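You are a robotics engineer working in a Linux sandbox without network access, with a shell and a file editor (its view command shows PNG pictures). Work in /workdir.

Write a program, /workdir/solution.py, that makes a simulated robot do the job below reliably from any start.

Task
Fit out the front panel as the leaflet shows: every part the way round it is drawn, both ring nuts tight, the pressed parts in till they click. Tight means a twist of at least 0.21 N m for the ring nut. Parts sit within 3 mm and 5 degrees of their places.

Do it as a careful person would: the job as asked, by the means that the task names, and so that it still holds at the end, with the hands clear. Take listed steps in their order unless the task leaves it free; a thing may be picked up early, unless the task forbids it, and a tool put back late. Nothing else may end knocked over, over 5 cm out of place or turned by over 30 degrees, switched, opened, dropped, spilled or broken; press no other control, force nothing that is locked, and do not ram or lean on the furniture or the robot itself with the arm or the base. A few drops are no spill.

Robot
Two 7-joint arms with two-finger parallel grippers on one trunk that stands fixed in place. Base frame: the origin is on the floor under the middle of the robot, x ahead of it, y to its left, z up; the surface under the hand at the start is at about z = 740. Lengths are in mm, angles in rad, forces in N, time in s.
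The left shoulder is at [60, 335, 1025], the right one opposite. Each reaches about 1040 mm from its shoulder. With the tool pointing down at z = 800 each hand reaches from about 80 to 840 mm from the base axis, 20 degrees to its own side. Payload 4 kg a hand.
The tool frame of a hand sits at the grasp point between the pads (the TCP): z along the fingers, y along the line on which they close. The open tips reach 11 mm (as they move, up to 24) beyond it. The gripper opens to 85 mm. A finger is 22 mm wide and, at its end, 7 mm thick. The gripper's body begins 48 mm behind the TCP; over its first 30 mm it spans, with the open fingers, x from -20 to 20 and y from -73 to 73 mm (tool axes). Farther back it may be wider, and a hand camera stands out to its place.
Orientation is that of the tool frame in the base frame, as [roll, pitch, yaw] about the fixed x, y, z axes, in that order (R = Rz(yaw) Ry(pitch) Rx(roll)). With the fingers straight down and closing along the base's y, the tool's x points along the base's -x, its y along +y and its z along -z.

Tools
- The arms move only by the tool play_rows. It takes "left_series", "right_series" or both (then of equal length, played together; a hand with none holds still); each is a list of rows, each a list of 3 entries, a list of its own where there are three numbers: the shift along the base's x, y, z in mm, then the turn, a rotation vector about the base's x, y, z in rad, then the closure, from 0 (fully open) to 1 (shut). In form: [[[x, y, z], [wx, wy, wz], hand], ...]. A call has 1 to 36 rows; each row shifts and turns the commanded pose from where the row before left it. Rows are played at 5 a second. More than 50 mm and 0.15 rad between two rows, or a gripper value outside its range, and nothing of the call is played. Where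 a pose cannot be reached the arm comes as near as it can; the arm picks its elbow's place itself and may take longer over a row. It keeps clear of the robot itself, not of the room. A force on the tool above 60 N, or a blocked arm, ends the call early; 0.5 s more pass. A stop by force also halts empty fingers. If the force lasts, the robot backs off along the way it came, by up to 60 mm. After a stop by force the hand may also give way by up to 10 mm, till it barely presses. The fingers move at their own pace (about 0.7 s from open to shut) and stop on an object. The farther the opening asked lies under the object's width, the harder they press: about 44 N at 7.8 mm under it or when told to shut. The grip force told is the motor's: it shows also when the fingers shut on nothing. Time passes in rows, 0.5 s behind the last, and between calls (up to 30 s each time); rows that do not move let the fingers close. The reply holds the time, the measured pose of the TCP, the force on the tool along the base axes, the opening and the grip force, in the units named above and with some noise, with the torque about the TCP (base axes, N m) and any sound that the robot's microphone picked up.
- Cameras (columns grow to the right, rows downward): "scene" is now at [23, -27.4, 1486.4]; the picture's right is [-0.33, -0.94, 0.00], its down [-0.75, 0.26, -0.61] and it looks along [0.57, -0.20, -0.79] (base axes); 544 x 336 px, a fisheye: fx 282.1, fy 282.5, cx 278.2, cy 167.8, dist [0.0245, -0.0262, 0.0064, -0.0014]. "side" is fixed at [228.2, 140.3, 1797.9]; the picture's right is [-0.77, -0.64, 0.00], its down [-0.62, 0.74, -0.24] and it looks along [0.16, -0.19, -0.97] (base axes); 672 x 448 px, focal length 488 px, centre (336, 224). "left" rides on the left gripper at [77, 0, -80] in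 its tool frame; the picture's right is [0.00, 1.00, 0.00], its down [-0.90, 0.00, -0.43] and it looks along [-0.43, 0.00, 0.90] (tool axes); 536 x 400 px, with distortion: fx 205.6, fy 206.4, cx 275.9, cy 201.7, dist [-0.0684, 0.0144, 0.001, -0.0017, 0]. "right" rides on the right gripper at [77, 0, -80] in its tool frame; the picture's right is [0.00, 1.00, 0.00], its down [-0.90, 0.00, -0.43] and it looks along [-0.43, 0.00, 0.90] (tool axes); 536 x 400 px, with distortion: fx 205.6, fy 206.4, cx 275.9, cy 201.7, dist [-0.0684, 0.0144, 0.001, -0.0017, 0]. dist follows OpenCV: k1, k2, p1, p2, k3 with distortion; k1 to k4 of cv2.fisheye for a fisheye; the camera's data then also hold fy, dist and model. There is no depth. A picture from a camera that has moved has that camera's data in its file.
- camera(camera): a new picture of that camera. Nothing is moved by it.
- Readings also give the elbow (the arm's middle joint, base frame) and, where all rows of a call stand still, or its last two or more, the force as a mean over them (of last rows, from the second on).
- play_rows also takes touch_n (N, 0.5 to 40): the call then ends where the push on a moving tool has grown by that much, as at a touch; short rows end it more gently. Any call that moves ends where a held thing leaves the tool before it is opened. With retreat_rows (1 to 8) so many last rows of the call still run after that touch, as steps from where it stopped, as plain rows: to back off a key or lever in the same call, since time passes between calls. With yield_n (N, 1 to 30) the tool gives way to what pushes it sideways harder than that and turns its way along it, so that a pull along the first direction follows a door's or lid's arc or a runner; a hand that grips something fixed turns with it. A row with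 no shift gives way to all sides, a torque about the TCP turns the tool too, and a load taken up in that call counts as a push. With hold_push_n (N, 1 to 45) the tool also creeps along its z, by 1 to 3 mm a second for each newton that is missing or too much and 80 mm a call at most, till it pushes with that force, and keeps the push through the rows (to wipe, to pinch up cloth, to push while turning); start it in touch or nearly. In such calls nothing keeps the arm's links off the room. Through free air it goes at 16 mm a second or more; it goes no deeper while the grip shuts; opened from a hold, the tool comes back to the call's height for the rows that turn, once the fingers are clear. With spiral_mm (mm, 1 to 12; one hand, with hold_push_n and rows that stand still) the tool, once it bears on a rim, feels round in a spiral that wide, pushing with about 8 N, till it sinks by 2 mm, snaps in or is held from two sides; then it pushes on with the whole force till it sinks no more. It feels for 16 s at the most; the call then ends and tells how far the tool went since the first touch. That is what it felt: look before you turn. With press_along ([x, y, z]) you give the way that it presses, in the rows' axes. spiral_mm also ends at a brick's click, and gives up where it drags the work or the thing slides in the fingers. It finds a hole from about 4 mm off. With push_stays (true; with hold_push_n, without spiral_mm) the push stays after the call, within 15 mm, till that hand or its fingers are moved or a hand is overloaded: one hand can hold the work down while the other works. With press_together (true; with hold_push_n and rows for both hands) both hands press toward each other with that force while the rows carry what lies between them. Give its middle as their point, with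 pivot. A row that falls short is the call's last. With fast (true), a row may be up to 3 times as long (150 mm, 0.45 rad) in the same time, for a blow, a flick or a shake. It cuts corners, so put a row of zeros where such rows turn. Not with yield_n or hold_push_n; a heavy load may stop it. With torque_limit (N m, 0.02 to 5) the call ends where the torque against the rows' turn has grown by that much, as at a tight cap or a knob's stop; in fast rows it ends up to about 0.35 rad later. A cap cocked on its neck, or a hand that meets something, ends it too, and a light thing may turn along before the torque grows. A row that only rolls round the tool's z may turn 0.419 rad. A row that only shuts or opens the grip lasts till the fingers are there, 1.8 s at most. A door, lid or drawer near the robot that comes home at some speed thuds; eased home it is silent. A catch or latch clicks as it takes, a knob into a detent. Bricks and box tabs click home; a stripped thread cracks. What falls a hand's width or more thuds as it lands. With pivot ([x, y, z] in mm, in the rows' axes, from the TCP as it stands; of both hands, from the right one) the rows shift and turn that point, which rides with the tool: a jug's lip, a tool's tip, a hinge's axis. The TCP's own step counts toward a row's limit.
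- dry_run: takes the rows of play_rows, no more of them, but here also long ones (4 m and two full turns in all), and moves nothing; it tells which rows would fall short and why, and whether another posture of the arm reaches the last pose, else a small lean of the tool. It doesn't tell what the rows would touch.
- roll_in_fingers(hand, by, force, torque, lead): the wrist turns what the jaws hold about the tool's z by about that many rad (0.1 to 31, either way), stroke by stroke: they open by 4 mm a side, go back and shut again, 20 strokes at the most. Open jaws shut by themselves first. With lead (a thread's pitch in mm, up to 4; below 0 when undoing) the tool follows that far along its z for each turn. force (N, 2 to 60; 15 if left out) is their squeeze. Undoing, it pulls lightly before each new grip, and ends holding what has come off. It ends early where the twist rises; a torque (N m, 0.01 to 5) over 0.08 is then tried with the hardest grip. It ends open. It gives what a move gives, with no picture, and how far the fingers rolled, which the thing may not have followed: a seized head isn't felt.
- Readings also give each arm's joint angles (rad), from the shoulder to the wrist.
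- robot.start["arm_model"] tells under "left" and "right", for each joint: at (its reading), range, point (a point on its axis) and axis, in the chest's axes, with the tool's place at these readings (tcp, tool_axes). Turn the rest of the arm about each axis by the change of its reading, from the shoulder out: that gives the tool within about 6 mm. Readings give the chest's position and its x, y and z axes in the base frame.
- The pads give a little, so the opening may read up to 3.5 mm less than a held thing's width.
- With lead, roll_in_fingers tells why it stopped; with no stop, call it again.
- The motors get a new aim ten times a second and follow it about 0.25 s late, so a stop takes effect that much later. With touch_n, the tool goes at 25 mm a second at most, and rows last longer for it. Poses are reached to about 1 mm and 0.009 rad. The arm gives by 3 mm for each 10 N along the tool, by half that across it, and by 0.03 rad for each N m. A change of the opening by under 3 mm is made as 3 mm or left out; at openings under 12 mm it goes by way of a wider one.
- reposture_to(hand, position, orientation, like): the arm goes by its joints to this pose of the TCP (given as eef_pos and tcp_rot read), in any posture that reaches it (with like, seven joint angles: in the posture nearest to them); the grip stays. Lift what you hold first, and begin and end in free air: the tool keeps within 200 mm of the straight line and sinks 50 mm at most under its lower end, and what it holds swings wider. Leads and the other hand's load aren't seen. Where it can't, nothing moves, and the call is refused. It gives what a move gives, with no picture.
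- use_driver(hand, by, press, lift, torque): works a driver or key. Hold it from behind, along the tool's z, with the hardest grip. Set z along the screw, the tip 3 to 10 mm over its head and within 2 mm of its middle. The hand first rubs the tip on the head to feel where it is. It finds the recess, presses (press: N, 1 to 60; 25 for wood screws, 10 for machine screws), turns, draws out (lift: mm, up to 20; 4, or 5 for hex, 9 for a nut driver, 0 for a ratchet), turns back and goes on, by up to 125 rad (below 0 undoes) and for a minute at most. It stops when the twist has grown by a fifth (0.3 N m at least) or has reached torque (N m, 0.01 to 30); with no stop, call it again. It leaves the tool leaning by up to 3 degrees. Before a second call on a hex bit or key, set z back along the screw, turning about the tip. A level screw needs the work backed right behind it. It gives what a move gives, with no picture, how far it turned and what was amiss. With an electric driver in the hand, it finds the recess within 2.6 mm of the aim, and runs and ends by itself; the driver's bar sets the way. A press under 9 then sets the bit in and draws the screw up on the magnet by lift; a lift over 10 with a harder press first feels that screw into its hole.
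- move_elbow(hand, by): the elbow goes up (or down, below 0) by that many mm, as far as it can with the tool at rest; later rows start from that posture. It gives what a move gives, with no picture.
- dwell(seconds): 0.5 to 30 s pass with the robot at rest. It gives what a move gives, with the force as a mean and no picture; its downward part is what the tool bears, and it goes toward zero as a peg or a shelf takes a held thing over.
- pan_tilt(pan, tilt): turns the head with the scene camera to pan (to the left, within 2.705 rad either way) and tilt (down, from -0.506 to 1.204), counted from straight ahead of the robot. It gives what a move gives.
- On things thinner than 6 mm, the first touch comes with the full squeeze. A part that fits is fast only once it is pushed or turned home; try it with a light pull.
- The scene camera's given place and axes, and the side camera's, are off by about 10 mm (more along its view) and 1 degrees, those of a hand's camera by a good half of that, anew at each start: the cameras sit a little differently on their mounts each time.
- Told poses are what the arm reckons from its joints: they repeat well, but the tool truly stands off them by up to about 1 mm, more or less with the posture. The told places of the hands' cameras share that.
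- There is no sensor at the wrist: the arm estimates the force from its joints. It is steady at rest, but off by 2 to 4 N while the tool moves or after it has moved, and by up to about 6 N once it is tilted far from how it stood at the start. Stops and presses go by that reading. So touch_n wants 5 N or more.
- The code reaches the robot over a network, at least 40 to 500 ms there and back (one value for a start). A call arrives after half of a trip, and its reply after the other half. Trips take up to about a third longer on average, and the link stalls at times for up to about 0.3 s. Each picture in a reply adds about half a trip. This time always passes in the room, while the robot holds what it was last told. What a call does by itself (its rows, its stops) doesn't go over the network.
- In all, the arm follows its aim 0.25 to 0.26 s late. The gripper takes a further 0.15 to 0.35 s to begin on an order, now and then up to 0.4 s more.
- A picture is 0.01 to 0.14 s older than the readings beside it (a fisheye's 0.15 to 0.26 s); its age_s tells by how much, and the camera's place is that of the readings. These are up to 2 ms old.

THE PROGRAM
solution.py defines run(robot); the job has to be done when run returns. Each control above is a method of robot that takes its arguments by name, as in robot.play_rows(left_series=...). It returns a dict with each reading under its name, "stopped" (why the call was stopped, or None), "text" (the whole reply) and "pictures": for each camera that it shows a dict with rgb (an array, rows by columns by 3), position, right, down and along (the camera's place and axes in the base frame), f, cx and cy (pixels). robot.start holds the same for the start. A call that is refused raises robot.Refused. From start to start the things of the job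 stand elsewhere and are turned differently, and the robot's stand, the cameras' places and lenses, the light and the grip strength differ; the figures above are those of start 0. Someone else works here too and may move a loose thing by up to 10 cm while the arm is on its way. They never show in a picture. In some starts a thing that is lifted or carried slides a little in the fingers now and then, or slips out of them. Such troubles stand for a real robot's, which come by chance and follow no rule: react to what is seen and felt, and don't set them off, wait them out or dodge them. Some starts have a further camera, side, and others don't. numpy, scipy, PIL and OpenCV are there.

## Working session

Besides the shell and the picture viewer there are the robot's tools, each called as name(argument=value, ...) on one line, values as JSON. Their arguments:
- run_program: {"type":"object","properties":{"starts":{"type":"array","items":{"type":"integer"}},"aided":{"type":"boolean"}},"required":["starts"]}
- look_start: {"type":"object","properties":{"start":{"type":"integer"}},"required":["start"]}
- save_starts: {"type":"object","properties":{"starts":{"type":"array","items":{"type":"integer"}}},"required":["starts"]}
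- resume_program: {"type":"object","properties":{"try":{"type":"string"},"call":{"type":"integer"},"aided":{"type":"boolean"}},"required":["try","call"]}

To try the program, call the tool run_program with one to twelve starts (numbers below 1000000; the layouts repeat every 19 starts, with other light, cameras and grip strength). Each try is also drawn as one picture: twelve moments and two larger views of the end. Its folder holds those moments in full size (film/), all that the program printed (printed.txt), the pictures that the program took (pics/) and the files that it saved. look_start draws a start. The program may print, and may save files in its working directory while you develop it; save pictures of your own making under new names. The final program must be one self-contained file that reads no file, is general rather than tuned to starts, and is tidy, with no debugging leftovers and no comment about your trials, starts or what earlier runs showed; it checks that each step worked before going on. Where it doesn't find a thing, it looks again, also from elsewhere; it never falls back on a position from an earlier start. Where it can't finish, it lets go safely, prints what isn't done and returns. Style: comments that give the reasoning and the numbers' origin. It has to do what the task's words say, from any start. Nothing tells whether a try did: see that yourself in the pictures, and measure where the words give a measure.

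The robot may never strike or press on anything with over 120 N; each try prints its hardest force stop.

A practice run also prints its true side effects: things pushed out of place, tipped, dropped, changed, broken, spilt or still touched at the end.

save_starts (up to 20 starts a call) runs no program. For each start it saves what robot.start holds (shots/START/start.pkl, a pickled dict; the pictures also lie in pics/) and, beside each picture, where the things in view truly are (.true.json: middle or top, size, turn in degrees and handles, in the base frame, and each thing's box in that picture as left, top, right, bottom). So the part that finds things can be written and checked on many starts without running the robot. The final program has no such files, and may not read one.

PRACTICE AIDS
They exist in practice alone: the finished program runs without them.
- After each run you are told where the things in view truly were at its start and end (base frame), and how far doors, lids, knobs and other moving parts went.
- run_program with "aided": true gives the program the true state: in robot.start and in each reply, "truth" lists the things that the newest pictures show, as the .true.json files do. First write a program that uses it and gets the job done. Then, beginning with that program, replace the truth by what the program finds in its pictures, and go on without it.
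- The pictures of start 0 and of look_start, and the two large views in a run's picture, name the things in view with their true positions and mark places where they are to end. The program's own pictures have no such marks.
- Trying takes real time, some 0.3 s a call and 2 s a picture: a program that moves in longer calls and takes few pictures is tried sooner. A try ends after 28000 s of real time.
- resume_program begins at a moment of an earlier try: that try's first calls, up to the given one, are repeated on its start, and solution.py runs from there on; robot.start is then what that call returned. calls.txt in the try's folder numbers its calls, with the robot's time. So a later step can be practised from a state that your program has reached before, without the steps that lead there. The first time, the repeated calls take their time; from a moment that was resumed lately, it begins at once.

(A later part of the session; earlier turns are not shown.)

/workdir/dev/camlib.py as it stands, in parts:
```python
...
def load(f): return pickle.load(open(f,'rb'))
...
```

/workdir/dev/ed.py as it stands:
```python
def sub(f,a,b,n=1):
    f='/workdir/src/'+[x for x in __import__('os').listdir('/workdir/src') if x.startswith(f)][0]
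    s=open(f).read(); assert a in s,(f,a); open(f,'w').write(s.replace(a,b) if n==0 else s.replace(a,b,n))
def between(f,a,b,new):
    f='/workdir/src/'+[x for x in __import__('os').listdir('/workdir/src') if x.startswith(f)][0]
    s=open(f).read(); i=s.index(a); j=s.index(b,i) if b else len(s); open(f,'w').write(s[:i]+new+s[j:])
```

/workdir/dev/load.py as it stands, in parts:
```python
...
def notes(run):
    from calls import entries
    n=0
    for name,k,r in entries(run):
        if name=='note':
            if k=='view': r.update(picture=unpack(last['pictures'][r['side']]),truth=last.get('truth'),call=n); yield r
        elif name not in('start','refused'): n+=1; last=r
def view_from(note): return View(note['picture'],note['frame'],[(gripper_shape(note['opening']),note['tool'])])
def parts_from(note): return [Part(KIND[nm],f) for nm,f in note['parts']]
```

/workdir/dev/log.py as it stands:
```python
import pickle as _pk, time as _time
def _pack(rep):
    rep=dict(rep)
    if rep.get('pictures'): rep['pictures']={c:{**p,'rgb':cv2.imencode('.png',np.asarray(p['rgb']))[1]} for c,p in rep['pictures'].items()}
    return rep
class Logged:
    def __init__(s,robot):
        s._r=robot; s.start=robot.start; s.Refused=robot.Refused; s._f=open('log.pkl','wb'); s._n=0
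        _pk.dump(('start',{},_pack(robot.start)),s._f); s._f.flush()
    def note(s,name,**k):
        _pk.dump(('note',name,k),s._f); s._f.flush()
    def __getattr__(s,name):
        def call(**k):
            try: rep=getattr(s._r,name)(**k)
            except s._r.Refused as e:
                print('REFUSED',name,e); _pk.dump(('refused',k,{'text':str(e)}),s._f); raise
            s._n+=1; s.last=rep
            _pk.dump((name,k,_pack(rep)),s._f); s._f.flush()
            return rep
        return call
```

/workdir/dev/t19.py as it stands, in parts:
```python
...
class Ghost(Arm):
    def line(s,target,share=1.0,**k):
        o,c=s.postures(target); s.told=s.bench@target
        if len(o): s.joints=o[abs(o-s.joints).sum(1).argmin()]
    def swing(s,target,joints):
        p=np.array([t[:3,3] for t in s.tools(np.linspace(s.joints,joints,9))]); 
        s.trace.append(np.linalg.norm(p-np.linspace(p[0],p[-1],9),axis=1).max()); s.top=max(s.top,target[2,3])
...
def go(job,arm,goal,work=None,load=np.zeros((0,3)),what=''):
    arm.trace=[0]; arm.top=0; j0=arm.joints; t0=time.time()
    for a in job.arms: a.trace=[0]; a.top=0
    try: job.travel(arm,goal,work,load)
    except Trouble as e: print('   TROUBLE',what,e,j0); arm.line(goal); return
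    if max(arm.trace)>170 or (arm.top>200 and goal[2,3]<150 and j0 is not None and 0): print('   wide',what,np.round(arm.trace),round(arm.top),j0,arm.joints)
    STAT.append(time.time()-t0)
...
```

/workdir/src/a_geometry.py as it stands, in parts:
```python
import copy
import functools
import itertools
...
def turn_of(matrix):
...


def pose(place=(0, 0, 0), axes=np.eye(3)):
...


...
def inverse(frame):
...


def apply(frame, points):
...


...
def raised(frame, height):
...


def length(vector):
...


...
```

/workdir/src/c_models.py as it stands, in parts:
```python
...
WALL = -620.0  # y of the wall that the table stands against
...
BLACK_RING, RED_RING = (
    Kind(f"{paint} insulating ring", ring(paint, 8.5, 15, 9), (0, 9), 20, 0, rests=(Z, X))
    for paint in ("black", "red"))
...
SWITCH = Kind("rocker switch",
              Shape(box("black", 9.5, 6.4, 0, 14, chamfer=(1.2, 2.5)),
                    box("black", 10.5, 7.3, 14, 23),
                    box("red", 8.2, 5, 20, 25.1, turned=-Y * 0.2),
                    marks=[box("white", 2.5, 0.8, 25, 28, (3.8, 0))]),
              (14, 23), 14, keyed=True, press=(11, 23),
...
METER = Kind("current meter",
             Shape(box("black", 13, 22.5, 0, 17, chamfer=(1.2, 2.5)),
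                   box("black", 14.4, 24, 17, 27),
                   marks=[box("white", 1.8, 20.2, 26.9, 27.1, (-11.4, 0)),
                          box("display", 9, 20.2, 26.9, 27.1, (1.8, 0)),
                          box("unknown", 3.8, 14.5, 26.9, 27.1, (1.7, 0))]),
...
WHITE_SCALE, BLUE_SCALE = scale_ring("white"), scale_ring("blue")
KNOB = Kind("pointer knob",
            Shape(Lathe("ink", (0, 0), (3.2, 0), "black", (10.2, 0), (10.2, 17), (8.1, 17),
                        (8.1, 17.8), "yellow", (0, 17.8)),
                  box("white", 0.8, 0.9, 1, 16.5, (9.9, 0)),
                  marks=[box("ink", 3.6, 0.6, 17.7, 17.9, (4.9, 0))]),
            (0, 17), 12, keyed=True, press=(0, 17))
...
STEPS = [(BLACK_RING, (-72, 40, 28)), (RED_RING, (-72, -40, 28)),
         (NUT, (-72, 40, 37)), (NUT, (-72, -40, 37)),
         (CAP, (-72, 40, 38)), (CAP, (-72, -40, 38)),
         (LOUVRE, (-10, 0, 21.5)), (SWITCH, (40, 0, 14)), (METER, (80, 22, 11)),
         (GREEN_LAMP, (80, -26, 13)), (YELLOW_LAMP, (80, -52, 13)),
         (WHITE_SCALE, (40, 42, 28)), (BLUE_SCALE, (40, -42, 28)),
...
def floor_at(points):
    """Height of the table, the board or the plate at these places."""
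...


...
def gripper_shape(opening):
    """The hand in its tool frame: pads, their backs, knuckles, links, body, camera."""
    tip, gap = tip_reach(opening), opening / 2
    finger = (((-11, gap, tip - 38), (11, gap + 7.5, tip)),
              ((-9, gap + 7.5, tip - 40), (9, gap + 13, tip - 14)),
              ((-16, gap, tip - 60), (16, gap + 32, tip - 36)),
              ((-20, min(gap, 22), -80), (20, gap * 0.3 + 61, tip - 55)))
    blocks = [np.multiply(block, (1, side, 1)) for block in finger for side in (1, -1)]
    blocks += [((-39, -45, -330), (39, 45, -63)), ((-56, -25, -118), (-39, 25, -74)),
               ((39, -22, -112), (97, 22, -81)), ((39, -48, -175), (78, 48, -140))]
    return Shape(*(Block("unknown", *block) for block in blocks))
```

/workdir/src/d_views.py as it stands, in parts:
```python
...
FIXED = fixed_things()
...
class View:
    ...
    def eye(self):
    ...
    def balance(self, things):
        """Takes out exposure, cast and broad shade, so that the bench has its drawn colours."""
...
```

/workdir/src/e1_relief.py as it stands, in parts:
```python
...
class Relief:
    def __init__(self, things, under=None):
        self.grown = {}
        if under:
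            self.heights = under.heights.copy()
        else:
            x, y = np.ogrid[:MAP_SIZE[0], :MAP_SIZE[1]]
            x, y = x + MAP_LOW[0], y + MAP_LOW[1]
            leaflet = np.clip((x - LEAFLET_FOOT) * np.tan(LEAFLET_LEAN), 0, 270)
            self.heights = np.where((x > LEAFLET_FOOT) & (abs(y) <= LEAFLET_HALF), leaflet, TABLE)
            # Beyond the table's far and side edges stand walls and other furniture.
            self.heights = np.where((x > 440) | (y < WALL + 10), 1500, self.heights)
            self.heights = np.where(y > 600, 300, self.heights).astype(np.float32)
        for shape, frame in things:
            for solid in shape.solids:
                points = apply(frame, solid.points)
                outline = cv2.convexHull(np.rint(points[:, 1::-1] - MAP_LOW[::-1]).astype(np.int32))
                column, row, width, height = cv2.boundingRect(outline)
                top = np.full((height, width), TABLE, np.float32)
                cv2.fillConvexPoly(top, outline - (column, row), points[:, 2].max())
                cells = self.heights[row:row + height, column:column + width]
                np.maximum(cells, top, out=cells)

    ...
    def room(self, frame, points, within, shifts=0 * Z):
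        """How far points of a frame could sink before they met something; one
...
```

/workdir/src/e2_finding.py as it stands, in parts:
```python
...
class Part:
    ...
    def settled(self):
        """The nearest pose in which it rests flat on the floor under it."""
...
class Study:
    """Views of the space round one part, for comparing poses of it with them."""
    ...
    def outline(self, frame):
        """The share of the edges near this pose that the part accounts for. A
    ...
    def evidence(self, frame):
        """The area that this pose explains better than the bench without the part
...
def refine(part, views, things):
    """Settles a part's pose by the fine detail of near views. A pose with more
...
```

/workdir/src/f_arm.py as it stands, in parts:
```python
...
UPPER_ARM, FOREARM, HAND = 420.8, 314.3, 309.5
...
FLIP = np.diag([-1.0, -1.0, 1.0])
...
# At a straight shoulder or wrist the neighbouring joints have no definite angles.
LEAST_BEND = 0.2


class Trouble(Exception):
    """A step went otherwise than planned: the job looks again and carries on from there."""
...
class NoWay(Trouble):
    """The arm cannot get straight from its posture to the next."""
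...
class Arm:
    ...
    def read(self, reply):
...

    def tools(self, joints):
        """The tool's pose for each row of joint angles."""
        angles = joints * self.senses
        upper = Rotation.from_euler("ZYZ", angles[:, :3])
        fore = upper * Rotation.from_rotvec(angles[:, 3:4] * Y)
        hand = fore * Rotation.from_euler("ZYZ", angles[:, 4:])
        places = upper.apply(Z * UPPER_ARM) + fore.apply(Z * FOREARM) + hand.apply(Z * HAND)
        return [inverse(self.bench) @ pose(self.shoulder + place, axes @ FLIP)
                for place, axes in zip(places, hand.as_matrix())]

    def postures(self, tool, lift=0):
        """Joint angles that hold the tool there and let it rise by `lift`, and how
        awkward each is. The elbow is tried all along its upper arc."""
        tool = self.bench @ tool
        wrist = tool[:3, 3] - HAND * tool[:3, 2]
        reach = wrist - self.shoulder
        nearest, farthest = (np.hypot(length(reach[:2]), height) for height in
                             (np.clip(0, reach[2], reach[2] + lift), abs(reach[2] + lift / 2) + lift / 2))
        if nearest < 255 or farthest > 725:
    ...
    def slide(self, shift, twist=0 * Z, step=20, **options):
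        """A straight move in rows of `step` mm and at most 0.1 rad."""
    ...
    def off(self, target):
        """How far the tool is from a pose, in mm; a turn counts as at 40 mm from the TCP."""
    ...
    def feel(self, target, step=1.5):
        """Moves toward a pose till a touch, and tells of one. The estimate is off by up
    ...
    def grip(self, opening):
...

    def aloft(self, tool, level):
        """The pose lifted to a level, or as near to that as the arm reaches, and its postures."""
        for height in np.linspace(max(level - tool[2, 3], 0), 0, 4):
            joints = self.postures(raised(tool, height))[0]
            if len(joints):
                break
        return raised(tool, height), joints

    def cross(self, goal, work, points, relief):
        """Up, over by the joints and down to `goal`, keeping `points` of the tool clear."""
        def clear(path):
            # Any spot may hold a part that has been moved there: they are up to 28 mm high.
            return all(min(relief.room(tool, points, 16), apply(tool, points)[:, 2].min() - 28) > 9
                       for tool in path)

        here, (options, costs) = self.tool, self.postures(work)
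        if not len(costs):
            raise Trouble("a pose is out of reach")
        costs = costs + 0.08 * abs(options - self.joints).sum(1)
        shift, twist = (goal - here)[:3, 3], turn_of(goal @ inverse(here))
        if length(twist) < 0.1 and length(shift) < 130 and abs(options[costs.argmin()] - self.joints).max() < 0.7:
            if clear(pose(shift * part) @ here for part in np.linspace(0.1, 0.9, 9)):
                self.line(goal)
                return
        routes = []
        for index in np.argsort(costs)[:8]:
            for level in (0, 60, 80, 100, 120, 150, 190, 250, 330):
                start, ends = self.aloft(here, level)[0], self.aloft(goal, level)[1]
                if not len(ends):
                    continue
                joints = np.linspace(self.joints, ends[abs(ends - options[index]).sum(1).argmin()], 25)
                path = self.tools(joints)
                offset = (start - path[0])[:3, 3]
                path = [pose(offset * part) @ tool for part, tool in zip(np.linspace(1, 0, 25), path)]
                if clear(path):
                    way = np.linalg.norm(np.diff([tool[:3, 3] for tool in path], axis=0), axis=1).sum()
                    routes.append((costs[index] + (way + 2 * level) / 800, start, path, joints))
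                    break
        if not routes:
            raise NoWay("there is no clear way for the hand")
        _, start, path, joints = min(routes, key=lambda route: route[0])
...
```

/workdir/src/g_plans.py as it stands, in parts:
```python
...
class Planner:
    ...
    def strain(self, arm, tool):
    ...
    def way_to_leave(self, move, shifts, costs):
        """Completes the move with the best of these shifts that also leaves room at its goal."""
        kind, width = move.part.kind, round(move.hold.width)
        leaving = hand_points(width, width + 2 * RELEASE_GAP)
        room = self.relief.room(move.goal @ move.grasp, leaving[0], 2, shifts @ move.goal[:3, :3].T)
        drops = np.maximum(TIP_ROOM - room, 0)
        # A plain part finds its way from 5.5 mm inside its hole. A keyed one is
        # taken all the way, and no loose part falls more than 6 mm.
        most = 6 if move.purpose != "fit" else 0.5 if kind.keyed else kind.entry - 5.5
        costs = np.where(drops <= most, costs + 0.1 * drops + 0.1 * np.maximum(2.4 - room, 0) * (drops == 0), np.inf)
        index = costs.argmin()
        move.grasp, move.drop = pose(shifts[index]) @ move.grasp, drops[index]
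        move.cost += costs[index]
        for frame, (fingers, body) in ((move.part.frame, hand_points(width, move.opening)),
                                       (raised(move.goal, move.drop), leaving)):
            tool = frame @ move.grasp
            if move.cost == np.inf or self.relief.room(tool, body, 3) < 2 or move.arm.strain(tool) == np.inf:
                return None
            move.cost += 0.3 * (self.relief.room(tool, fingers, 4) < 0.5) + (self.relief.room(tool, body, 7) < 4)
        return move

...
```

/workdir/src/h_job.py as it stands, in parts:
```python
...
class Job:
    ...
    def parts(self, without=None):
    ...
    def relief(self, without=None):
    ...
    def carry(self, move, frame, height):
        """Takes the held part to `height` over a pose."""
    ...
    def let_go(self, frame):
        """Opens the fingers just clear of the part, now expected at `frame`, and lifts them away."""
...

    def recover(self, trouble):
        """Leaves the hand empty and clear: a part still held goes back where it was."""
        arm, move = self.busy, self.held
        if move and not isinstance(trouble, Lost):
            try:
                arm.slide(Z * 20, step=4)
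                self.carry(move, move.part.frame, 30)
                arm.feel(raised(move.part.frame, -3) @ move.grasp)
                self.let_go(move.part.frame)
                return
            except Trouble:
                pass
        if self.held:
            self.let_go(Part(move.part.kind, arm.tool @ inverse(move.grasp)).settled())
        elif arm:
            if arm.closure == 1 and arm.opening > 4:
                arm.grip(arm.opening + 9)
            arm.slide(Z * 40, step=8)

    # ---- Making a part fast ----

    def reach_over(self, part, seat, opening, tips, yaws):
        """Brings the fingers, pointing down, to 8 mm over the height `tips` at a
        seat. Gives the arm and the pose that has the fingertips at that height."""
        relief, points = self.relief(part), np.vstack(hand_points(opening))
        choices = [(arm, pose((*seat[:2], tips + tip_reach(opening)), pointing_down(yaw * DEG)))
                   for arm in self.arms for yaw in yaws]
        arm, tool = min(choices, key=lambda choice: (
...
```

View /workdir/v/a.png

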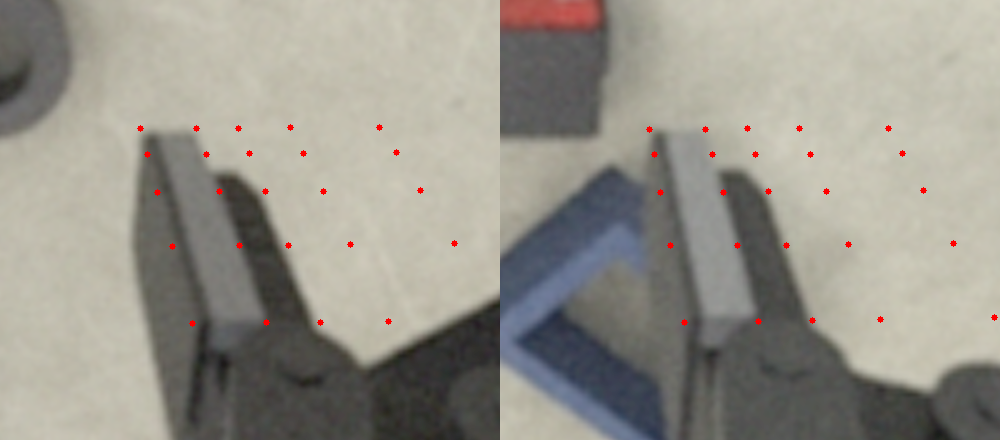

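```bash
cd /workdir; cat > /tmp/e.py <<'EOF'
exec(open('/workdir/dev/ed.py').read())
sub('c_','((-9, gap + 7.5, tip - 40), (9, gap + 13, tip - 14))','((-8, gap + 7.5, tip - 40), (8, gap + 13.5, tip - 5.5))')
between('f_','    def tools(self, joints):','    def postures(','''    def tools(self, joints):
        """The tool's pose for each row of joint angles."""
        angles = joints * self.senses
        upper = Rotation.from_euler("ZYZ", angles[:, :3])
        fore = upper * Rotation.from_rotvec(angles[:, 3:4] * Y)
        hand = fore * Rotation.from_euler("ZYZ", angles[:, 4:])
        tools = np.tile(pose(), (len(joints), 1, 1))
        tools[:, :3, :3] = hand.as_matrix() @ FLIP
        tools[:, :3, 3] = (self.shoulder + upper.apply(Z * UPPER_ARM) + fore.apply(Z * FOREARM)
                           + hand.apply(Z * HAND))
        return inverse(self.bench) @ tools

''')
between('f_','    def aloft(',None,'''    def aloft(self, tool, level):
        """The pose lifted to a level, or as near to that as the arm reaches, and its postures."""
        for height in np.linspace(max(level - tool[2, 3], 0), 0, 4):
            joints = self.postures(raised(tool, height))[0]
            if len(joints):
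                break
        return raised(tool, height), joints

    def stops(self, start, last, arch):
        """Postures from the present one to `last`, close enough for the arm to go plainly
        from each to the next, and bent so that the TCP runs from `start` along an arch."""
        count = int(np.ceil((abs(last - self.joints) / STOP_SPACING).max() + 1e-6)) + (arch > 0)
        joints = np.linspace(self.joints, last, count + 1)
        places = np.linspace(start[:3, 3], self.tools(last[None])[0, :3, 3], count + 1)
        places[:, 2] += arch * np.sin(np.linspace(0, np.pi, count + 1))
        for _ in range(3):
            nudges = joints[:, None] + np.vstack([np.zeros(7), 0.01 * np.eye(7)])
            reached = self.tools(nudges.reshape(-1, 7))[:, :3, 3].reshape(-1, 8, 3)
            slopes = (reached[:, 1:] - reached[:, :1]) / 0.01
            # Damped, as the slopes vanish where the arm is stretched.
            pull = np.linalg.solve(slopes.transpose(0, 2, 1) @ slopes + 50 ** 2 * np.eye(3),
                                   (places - reached[:, 0])[..., None])
            joints = np.clip(joints + (slopes @ pull)[..., 0], *(self.ranges + [[0.03], [-0.03]]))
        bent = abs(joints[:, [1, 5]]).min(1) >= LEAST_BEND
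        return joints[np.r_[True, bent[1:-1], True]]

    def route(self, goal, work, clear):
        """The shortest clear way to over `goal`: the pose to rise to first, and the stops."""
        options, costs = self.postures(work)
        costs = costs + 0.08 * abs(options - self.joints).sum(1)
        routes = []
        for index in np.argsort(costs)[:8]:
            for level, arch in ((0, 0), (60, 0), (80, 0), (100, 0), (100, 60), (130, 60), (160, 130), (250, 100)):
                start, ends = self.aloft(self.tool, level)[0], self.aloft(goal, level)[1]
                if not len(ends):
                    continue
                stops = self.stops(start, ends[abs(ends - options[index]).sum(1).argmin()], arch)
                path = self.tools(np.vstack([np.linspace(a, b, 8) for a, b in zip(stops, stops[1:])]))
                if clear(path):
                    way = np.linalg.norm(np.diff(path[:, :3, 3], axis=0), axis=1).sum()
                    routes.append((costs[index] + (way + 2 * level) / 600, start, stops[1:]))
                    break
        if not routes:
            raise NoWay("there is no clear way for the hand")
        return min(routes, key=lambda route: route[0])[1:]

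    def cross(self, goal, work, points, relief):
        """Up, over by the joints and down to `goal`, keeping `points` of the tool clear."""
        def clear(path):
            # Any spot may hold a part that has been moved there: they are up to 28 mm high.
            return all(min(relief.room(tool, points, 16), apply(tool, points)[:, 2].min() - 28) > 9
                       for tool in path)

        options, costs = self.postures(work)
        if not len(costs):
            raise Trouble("a pose is out of reach")
        changes = abs(options - self.joints)
        shift, twist = (goal - self.tool)[:3, 3], turn_of(goal @ inverse(self.tool))
        if not (length(twist) < 0.1 and length(shift) < 130
                and changes[(costs + 0.08 * changes.sum(1)).argmin()].max() < 0.7
                and clear(pose(shift * part) @ self.tool for part in np.linspace(0.1, 0.9, 9))):
            # As it rises the arm picks its own elbow, so the way is planned anew from there.
            for _ in range(3):
                start, stops = self.route(goal, work, clear)
                if self.off(start) < 3:
                    break
                self.line(start)
            for tool, joints in zip(self.tools(stops), stops):
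                self.swing(tool, joints)
        if self.off(goal) > 3:
            self.line(goal)
''')
sub('f_','''LEAST_BEND = 0.2
''','''LEAST_BEND = 0.2
STOP_SPACING = np.array([0.7] * 6 + [1.3])
''')
sub('e1','(x > 440) | (y < WALL + 10)','(x > 440) | (y < WALL)')
sub('g_','''            if move.cost == np.inf or self.relief.room(tool, body, 3) < 2 or move.arm.strain(tool) == np.inf:
                return None''','''            if (move.cost == np.inf or self.relief.room(tool, body, 3) < 2
                    or apply(tool, body)[:, 1].min() < WALL + 40 or move.arm.strain(tool) == np.inf):
                return None''')
between('h_','    def recover(','    # ---- Making a part fast','''    def recover(self, trouble):
        """Leaves the hand empty and clear: a part still held goes back where it was,
        or failing that is set down where it is."""
        arm, move = self.busy, self.held
        if move and not isinstance(trouble, Lost):
            frame = move.part.frame
            with contextlib.suppress(Trouble):
                if length((arm.tool - frame @ move.grasp)[:2, 3]) > 3:
                    arm.slide(Z * 20, step=4)
                    self.carry(move, frame, 30)
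            frame = arm.tool @ inverse(move.grasp)
            lowest = apply(frame, move.part.kind.shape.points)[:, 2].min()
            with contextlib.suppress(Trouble):
                arm.feel(raised(arm.tool, floor_at(frame[:3, 3]) - lowest - 2), step=2)
        with contextlib.suppress(Trouble):
            if move:
                self.let_go(Part(move.part.kind, arm.tool @ inverse(move.grasp)).settled())
            elif arm and arm.tool[2, 3] < 100:
                if arm.closure == 1 and arm.opening > 4:
                    arm.grip(arm.opening + 9)
                arm.slide(Z * 40, step=8)

''')
sub('a_','import copy\n','import contextlib\nimport copy\n')
EOF
python /tmp/e.py
sed -i 's/max(arm.trace)>170/max(arm.trace)>60/' dev/t19.py
export OMP_NUM_THREADS=1; (timeout 550 python dev/t19.py 0 3 8 12 1 2 > /tmp/a.txt 2>&1 & timeout 550 python dev/t19.py 5 9 13 15 17 18 > /tmp/b.txt 2>&1; wait); cut -c1-200 /tmp/a.txt /tmp/b.txt | head -70
```

```text
0 pointer knob [  55. -352.   -6.] 180 3.8s lay r 1.7 | stand r 1.8 | fit r 0.0
3 rocker switch [ 36. 130.   7.] 85 1.5s shift l 0.4 | stand l 1.5 | fit l 0.2
8 dust cap [ 24. 327.  -4.] 180 7.6s shift l 1.6 | lay l 2.3 | fit l 2.5
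8 rocker switch [-33. 337.  -1.] 170 2.5s shift l 0.9 | lay l 2.3 | stand l 1.2 | fit l 0.1
12 dust cap [-131.  334.   -7.] 90 1.6s NONE
12 pointer knob [ 120. -348.   -6.] 180 4.7s lay r 1.8 | stand r 1.8 | fit r 0.1
1 rocker switch [-43. 189.   7.] 85 1.3s shift l 1.0 | stand l 1.5 | fit l 0.3
   wide pick [ 0. 64.  6.] 236 [-0.14  0.43 -0.    2.25  0.    0.46 -1.96] [-1.69  1.09 -0.8   2.43 -0.86  0.26  2.78]
2 rocker switch [ 18. 220.   7.] 85 1.4s shift l 2.9 | stand l 1.5 | fit l 0.0
0.03667507164037911 0.25876307487487793
5 rocker switch [-162.  159.    7.] 85 1.5s shift r 0.5 | stand l 1.5 | fit l 0.0
9 dust cap [ 34. 174.   8.] 90 2.4s shift r 0.2 | fit l 3.5
9 no dust cap
   wide view [ 0. 94. 18.] 75 [ 0.71  0.52 -0.34  2.17 -1.31 -0.43 -2.16] [-0.02  0.86 -0.7   1.54  0.63  0.98 -1.93]
   wide pick [  0. 149.  18.] 161 [-1.3   0.41 -1.75  1.47  0.4   1.74  2.74] [-0.34  0.84 -0.23  2.41  1.42 -0.8   0.15]
15 dust cap [-136.  185.    8.] 90 7.0s shift r 0.4 | fit r 3.6
15 dust cap [-168.  109.    8.] 90 1.9s shift r 0.2 | fit l 4.0
17 dust cap [ 41. 139.   8.] 90 3.7s shift l 0.2 | fit l 3.7
   wide pick [ 0. 93. 23. 15.] 67 [ 0.07  0.53 -0.34  2.08  0.31  0.58  1.47] [ 0.61  0.98 -0.64  1.97 -1.98 -1.55  0.04]
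18 dust cap [ -9. 208.   8.] 90 2.5s shift r 0.3 | fit l 3.6
   wide view [ 0. 13. 67. 15.] 75 [ 0.62  0.66 -0.28  2.27 -1.6  -0.86  0.35] [-0.09  0.58 -0.65  2.11  0.59  0.63 -1.49]
18 rocker switch [-19. 278.   7.] 85 1.4s shift l 2.6 | stand l 1.5 | fit l 0.1
   wide pick [ 0. 14. 91.] 75 [ 0.69  0.98 -0.42  1.11  0.38  1.12 -0.59] [ 0.91  0.77 -0.25  1.99 -1.01 -0.62  0.62]
   wide carry [ 0. 81. 14.  9.] 100 [ 0.91  0.8  -0.25  1.99 -0.98 -0.63  0.59] [ 0.86  1.1  -0.    1.05  0.48  1.63  0.58]
18 yellow lamp [-167.  -81.    6.] 90 2.2s shift l 0.0 | fit l 4.0
0.0352019835741092 0.1861565113067627
```

```bash
cd /workdir; cat > /tmp/e.py <<'EOF'
exec(open('/workdir/dev/ed.py').read())
sub('f_','''        count = int(np.ceil((abs(last - self.joints) / STOP_SPACING).max() + 1e-6)) + (arch > 0)
''','''        count = 5 * (int((abs(last - self.joints) / STOP_SPACING).max()) + 1 + (arch > 0))
''')
between('f_','        bent = abs(joints[:, [1, 5]])','    def route(','''        # Every fifth will do, but none can be at a straight joint.
        bent, chosen = np.r_[np.flatnonzero(abs(joints[:, [1, 5]]).min(1) >= LEAST_BEND), count], [0]
        while chosen[-1] < count:
            ahead = bent[bent > chosen[-1]]
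            chosen.append(ahead[ahead <= max(chosen[-1] + 5, ahead[0])][-1])
        return joints[chosen]

''')
EOF
python /tmp/e.py
export OMP_NUM_THREADS=1; (timeout 550 python dev/t19.py 0 3 8 12 1 2 > /tmp/a.txt 2>&1 & timeout 550 python dev/t19.py 5 9 13 15 17 18 > /tmp/b.txt 2>&1; wait); grep -h "wide\|TROU\|no view" /tmp/a.txt /tmp/b.txt | cut -c1-200 | head -70
cat > dev/t23.py <<'EOF'
# belief of seated parts; scale ring flips
exec(open('dev/load.py').read())
for run in sorted(glob.glob('runs/014_start*')):
    ns=list(notes(run)); out=[]
    for i,n in enumerate(ns[:-2]):
        if n['why']=='find' and ns[i-1]['why']=='held' and n['step']<15:
            kind,seat=STEPS[n['step']]; parts=parts_from(n); p=parts[n['step']]
            if p.kind is kind and length((p.frame[:3,3]-seat)[:2])<5 and kind in (SWITCH,BLACK_RING,KNOB,WHITE_SCALE,BLUE_SCALE,METER):
                views=[view_from(m) for m in ns[i:i+3]]; things=FIXED+[(q.kind.shape,q.frame) for q in parts if q is not p]
                for v in views: v.balance(things+[(kind.shape,p.frame)])
                refine(p,views,things); st=Study(p,views,things,True); a,sh=st.evidence(p.frame)
                print(run[-7:],n['call'],kind.name,(p.frame[:3,3]-seat).round(1),'area %.0f share %.2f outline %.2f b %.2f'%(a,sh,st.outline(p.frame),p.belief))
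EOF
python dev/t23.py
```

```text
   wide pick [ 0. 64.  6.] 236 [-0.14  0.43 -0.    2.25  0.    0.46 -1.96] [-1.69  1.09 -0.8   2.43 -0.86  0.26  2.78]
   wide pick [  0.   7. 115.  12.] 316 [-1.3   0.41 -1.75  1.47  0.4   1.74  2.74] [-0.5   0.89 -0.45  2.41  1.39 -0.62  0.2 ]
_start0 110 black insulating ring [-0.   0.5  0. ] area 383 share 0.81 outline 0.62 b 0.75
_start0 498 rocker switch [0.1 0.3 2.3] area 122 share 0.33 outline 0.51 b 0.26
_start0 546 current meter [0.1 0.  0.9] area 823 share 0.59 outline 0.71 b 0.60
_start0 777 white scale ring [0.4 0.3 1.7] area 348 share 0.46 outline 0.57 b 0.40
_start0 935 blue scale ring [0.2 0.3 1.4] area 486 share 0.63 outline 0.49 b 0.50
_start0 958 blue scale ring [0.5 0.4 1.8] area 421 share 0.55 outline 0.48 b 0.43
_start0 1011 pointer knob [ 0.5 -0.1  1.6] area 232 share 0.54 outline 0.64 b 0.51
start12 116 black insulating ring [-0.1 -0.3 -0. ] area 374 share 0.80 outline 0.66 b 0.77
start12 541 rocker switch [-0.   0.1  1.6] area 131 share 0.35 outline 0.54 b 0.30
start12 587 current meter [-0.1 -0.2  1. ] area 757 share 0.54 outline 0.72 b 0.55
start12 789 white scale ring [ 0.3 -0.2  1.6] area 352 share 0.46 outline 0.62 b 0.42
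start12 948 blue scale ring [ 0.1 -0.4  1.6] area 442 share 0.58 outline 0.50 b 0.46
start12 996 pointer knob [ 0.3 -0.4  1.5] area 192 share 0.45 outline 0.69 b 0.45
start12 1096 pointer knob [0.  0.3 1.1] area 200 share 0.46 outline 0.68 b 0.45
start18 115 black insulating ring [-0.2  0.3  0. ] area 360 share 0.77 outline 0.69 b 0.77
_start2 119 black insulating ring [0.3 0.3 0. ] area 357 share 0.76 outline 0.67 b 0.73
_start2 653 rocker switch [-0.3  0.1  2.7] area 82 share 0.22 outline 0.45 b 0.16
_start3 116 black insulating ring [ 1.2 -0.   0. ] area 385 share 0.82 outline 0.65 b 0.78
_start3 590 rocker switch [-0.2  0.3  1.4] area 166 share 0.44 outline 0.53 b 0.37
_start3 637 current meter [ 0.4 -0.3  1.4] area 834 share 0.59 outline 0.77 b 0.64
_start3 784 white scale ring [0.5 0.1 1.6] area 349 share 0.45 outline 0.59 b 0.41
_start3 945 blue scale ring [-0.1 -0.3  0.1] area 495 share 0.65 outline 0.39 b 0.45
_start3 994 pointer knob [ 0.1 -0.4  1.1] area 267 share 0.62 outline 0.67 b 0.61
_start3 1037 pointer knob [ 0.2 -0.2  1.1] area 220 share 0.51 outline 0.67 b 0.50
_start8 113 black insulating ring [-0.  -0.2 -0. ] area 358 share 0.76 outline 0.59 b 0.68
_start8 575 rocker switch [-0.4 -0.1  1.8] area 80 share 0.21 outline 0.35 b 0.14
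```

```bash
cd /workdir; cat src/b_shapes.py | sed -n '1,40p'; sed -n '1,125p' src/d_views.py
```

```text
# --------------------------------------------------------------------------
# Shapes, drawn by casting rays. A part is found by making its drawing agree
# with the camera's picture, which works alike for every way it may lie.
# --------------------------------------------------------------------------
# RGB of upward faces in hand-camera pictures, scaled to a board of this colour.
COLOURS = dict(
    unknown=(110, 110, 110), board=(170, 163, 140), table=(70, 112, 92),
    plate=(180, 175, 170), jig=(75, 88, 120), steel=(150, 148, 148),
    shade=(105, 100, 87), ink=(25, 24, 22), black=(60, 59, 57), grey=(78, 80, 81),
    white=(250, 245, 238), red=(202, 55, 49), blue=(75, 131, 209), brass=(195, 155, 70),
    green=(58, 175, 86), yellow=(265, 200, 48), magenta=(194, 104, 166),
    slats=(105, 52, 87), display=(95, 50, 51))
PAINT = {name: index for index, name in enumerate(COLOURS)}
TOPS = np.array(list(COLOURS.values()), np.float32)
SIDES = 0.42 * TOPS + 20  # the room is lit from above
FAR = 1e6


class Block:
    """A box, turned by `turned` about its middle, with a chamfered foot."""

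    def __init__(self, paint, low, high, turned=(0, 0, 0), chamfer=None):
        low, high = np.minimum(low, high), np.maximum(low, high)
        half = (high - low) / 2
        normals, offsets = [*np.eye(3), *-np.eye(3)], [*half, *half]
        points = corners(-half, half)
        if chamfer:
            inward, upward = chamfer
            for side in (X, -X, Y, -Y):
                normals.append(unit(side * upward - Z * inward))
                offsets.append(normals[-1] @ (side * (half - inward) - Z * half))
            points = np.vstack([corners(-half + Z * upward, half),
                                corners(-half + (X + Y) * inward, half - (X + Y) * inward)])
        frame = pose((low + high) / 2, turn(turned))
        self.paint = PAINT[paint]
        self.normals = np.array(normals) @ frame[:3, :3].T
        self.offsets = offsets + self.normals @ frame[:3, 3]
        self.points = apply(frame, points)


# --------------------------------------------------------------------------
# Pictures, and placing the cameras by the plate.
# --------------------------------------------------------------------------
FIXED = fixed_things()
GROUND = [PAINT[name] for name in ("board", "table", "plate")]


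def camera_pose(picture):
    axes = np.array([picture["right"], picture["down"], picture["along"]]).T
    return pose(picture["position"], Rotation.from_matrix(axes).as_matrix())


def tones(rgb):
    """Log brightness, red over green and yellow over blue. Black is grainy and
    white may be burnt out, so both ends are cut off."""
    r, g, b = np.moveaxis(np.log(np.clip(rgb, 35, 240) + 20), -1, 0)
    return np.stack([(r + g + b) / 3, r - g, (r + g) / 2 - b], -1)


def mismatch(seen, drawn, hollow=False):
    """0 where tones agree, 1 where they don't. Shadows darken more than light
    brightens, and a hollow may be as dark as it likes."""
    light, red, yellow = np.moveaxis(seen - drawn, -1, 0)
    light = np.maximum(light - 0.12, 0) / 0.2 + np.maximum(-light - 0.25, 0) / 0.35 * (1 - hollow)
    # Sheen pales strong colours.
    leeway = 0.17 + 0.27 * np.hypot(drawn[..., 1], drawn[..., 2])
    return 1 - np.exp(-light ** 2 - (red ** 2 + yellow ** 2) / leeway ** 2)


class View:
    """A picture, its camera's pose in the bench frame, and the hand that shows in it."""

    def __init__(self, picture, frame, hand=()):
        self.picture, self.frame, self.hand = picture, frame, list(hand)
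        self.rgb = picture["rgb"].astype(np.float32)
        self.focal = np.array([picture["f"], picture.get("fy", picture["f"])])
        self.centre = np.array([picture["cx"], picture["cy"]])
        self.dist = np.array(picture.get("dist", np.zeros(5)), float)

    @property
    def eye(self):
        return self.frame[:3, 3]

    def pixels(self, points):
        local = apply(inverse(self.frame), points)
        x, y = np.moveaxis(local[..., :2] / np.maximum(local[..., 2:], 1e-3), -1, 0)
        square = x * x + y * y + 1e-12
        if self.picture.get("model") == "fisheye":
            angle = np.arctan(np.sqrt(square))
            gain = angle * np.polyval([*self.dist[::-1], 1], angle ** 2) / np.sqrt(square)
            flat = x * gain, y * gain
        else:
            k1, k2, p1, p2, k3 = self.dist
            gain = np.polyval([k3, k2, k1, 1], square)
            flat = (x * gain + 2 * p1 * x * y + p2 * (square + 2 * x * x),
                    y * gain + 2 * p2 * x * y + p1 * (square + 2 * y * y))
        return np.clip(np.stack(flat, -1) * self.focal + self.centre, -99, 9999)

    def within(self, pixels, border=2):
        return ((pixels >= border) & (pixels < np.array(self.rgb.shape[1::-1]) - border)).all(-1)

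    def draw(self, points, things):
        return Drawing(self.eye, unit(points - self.eye), things + self.hand)

    def balance(self, things):
        """Takes out exposure, cast and broad shade, so that the bench has its drawn colours."""
        height, width = self.rgb.shape[:2]
        small = cv2.resize(self.rgb, (width // 4, height // 4), interpolation=cv2.INTER_AREA)
        grid = np.mgrid[:height // 4, :width // 4][::-1].reshape(2, -1).T * 4 + 1.5
        matrix = np.vstack([np.c_[np.diag(self.focal), self.centre], Z])
        flat = cv2.undistortPoints(grid[:, None], matrix, self.dist)[:, 0]
        rays = unit(np.c_[flat, np.ones(len(flat))]) @ self.frame[:3, :3].T
        drawing = Drawing(self.eye, rays.reshape(small.shape), things + self.hand)
        ground = (np.isin(drawing.paint, GROUND) & (drawing.up > 0.9)).reshape(small.shape[:2])
        if ground.sum() < 50:
            return
        ratio = np.log(small + 1) - np.log(drawing.colours() + 1)
        gain = overall = np.median(ratio[ground], axis=0)
        for _ in range(2):
            weight = ground * (1 - mismatch(tones(small / np.exp(gain)), tones(drawing.colours())))
            weight = np.repeat(weight[..., None], 3, 2)
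            gain = (blurred(ratio * weight, 6) + 0.01 * overall) / (blurred(weight, 6) + 0.01)
        self.rgb = self.rgb / cv2.resize(np.exp(gain).astype(np.float32), (width, height))


def grid(centre, half, step, axes=(X, Y)):
    """Points `step` apart, out to `half` either way along two axes."""
    rows, columns = np.broadcast_to(np.ceil(np.divide(half, step)).astype(int), 2)
    cells = np.moveaxis(np.mgrid[-rows:rows + 1, -columns:columns + 1], 0, -1)
    return centre + cells * step @ np.array(axes)


class Patch:
    """What a view shows at a grid of points, and what is known to be there."""

    def __init__(self, view, points, things):
        pixels = view.pixels(points).astype(np.float32)
        self.seen = cv2.remap(view.rgb, pixels, None, cv2.INTER_CUBIC)
        self.inside = view.within(pixels)
        self.behind = view.draw(points, things)

    def strangeness(self):
        return mismatch(tones(self.seen), tones(self.behind.colours()), self.behind.painted("shade"))


def match_bench(view, reach, yaws=(0,)):
    """Slides the drawn bench over a view. Gives the agreement, and where the
    plate's middle seems to be and how it is turned."""
    half, step = np.array([130, 90]) + reach * np.array([0.5, 1.5]), reach / 40

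    def features(rgb, known):
        values = tones(rgb) * np.float32([0.25, 1, 1])
        return blurred((values - np.median(values[known], axis=0)) * known[..., None], 1.5)

    points, found = grid(Z * PLATE, half + reach, step), []
    wide = Patch(view, points, [])
    seen = features(wide.seen, wide.inside & (wide.behind.depth.reshape(wide.inside.shape) == FAR))
    for yaw in yaws:
        drawing = Drawing(view.eye, unit(grid(Z * PLATE, half, step) - view.eye),
                          [(shape, spun(Z * yaw) @ frame) for shape, frame in FIXED])
        drawn = features(drawing.colours(), drawing.known())
        scores = cv2.matchTemplate(seen, drawn, cv2.TM_CCOEFF_NORMED)
        best = np.add(np.unravel_index(scores.argmax(), scores.shape), np.array(drawing.size) // 2)
```

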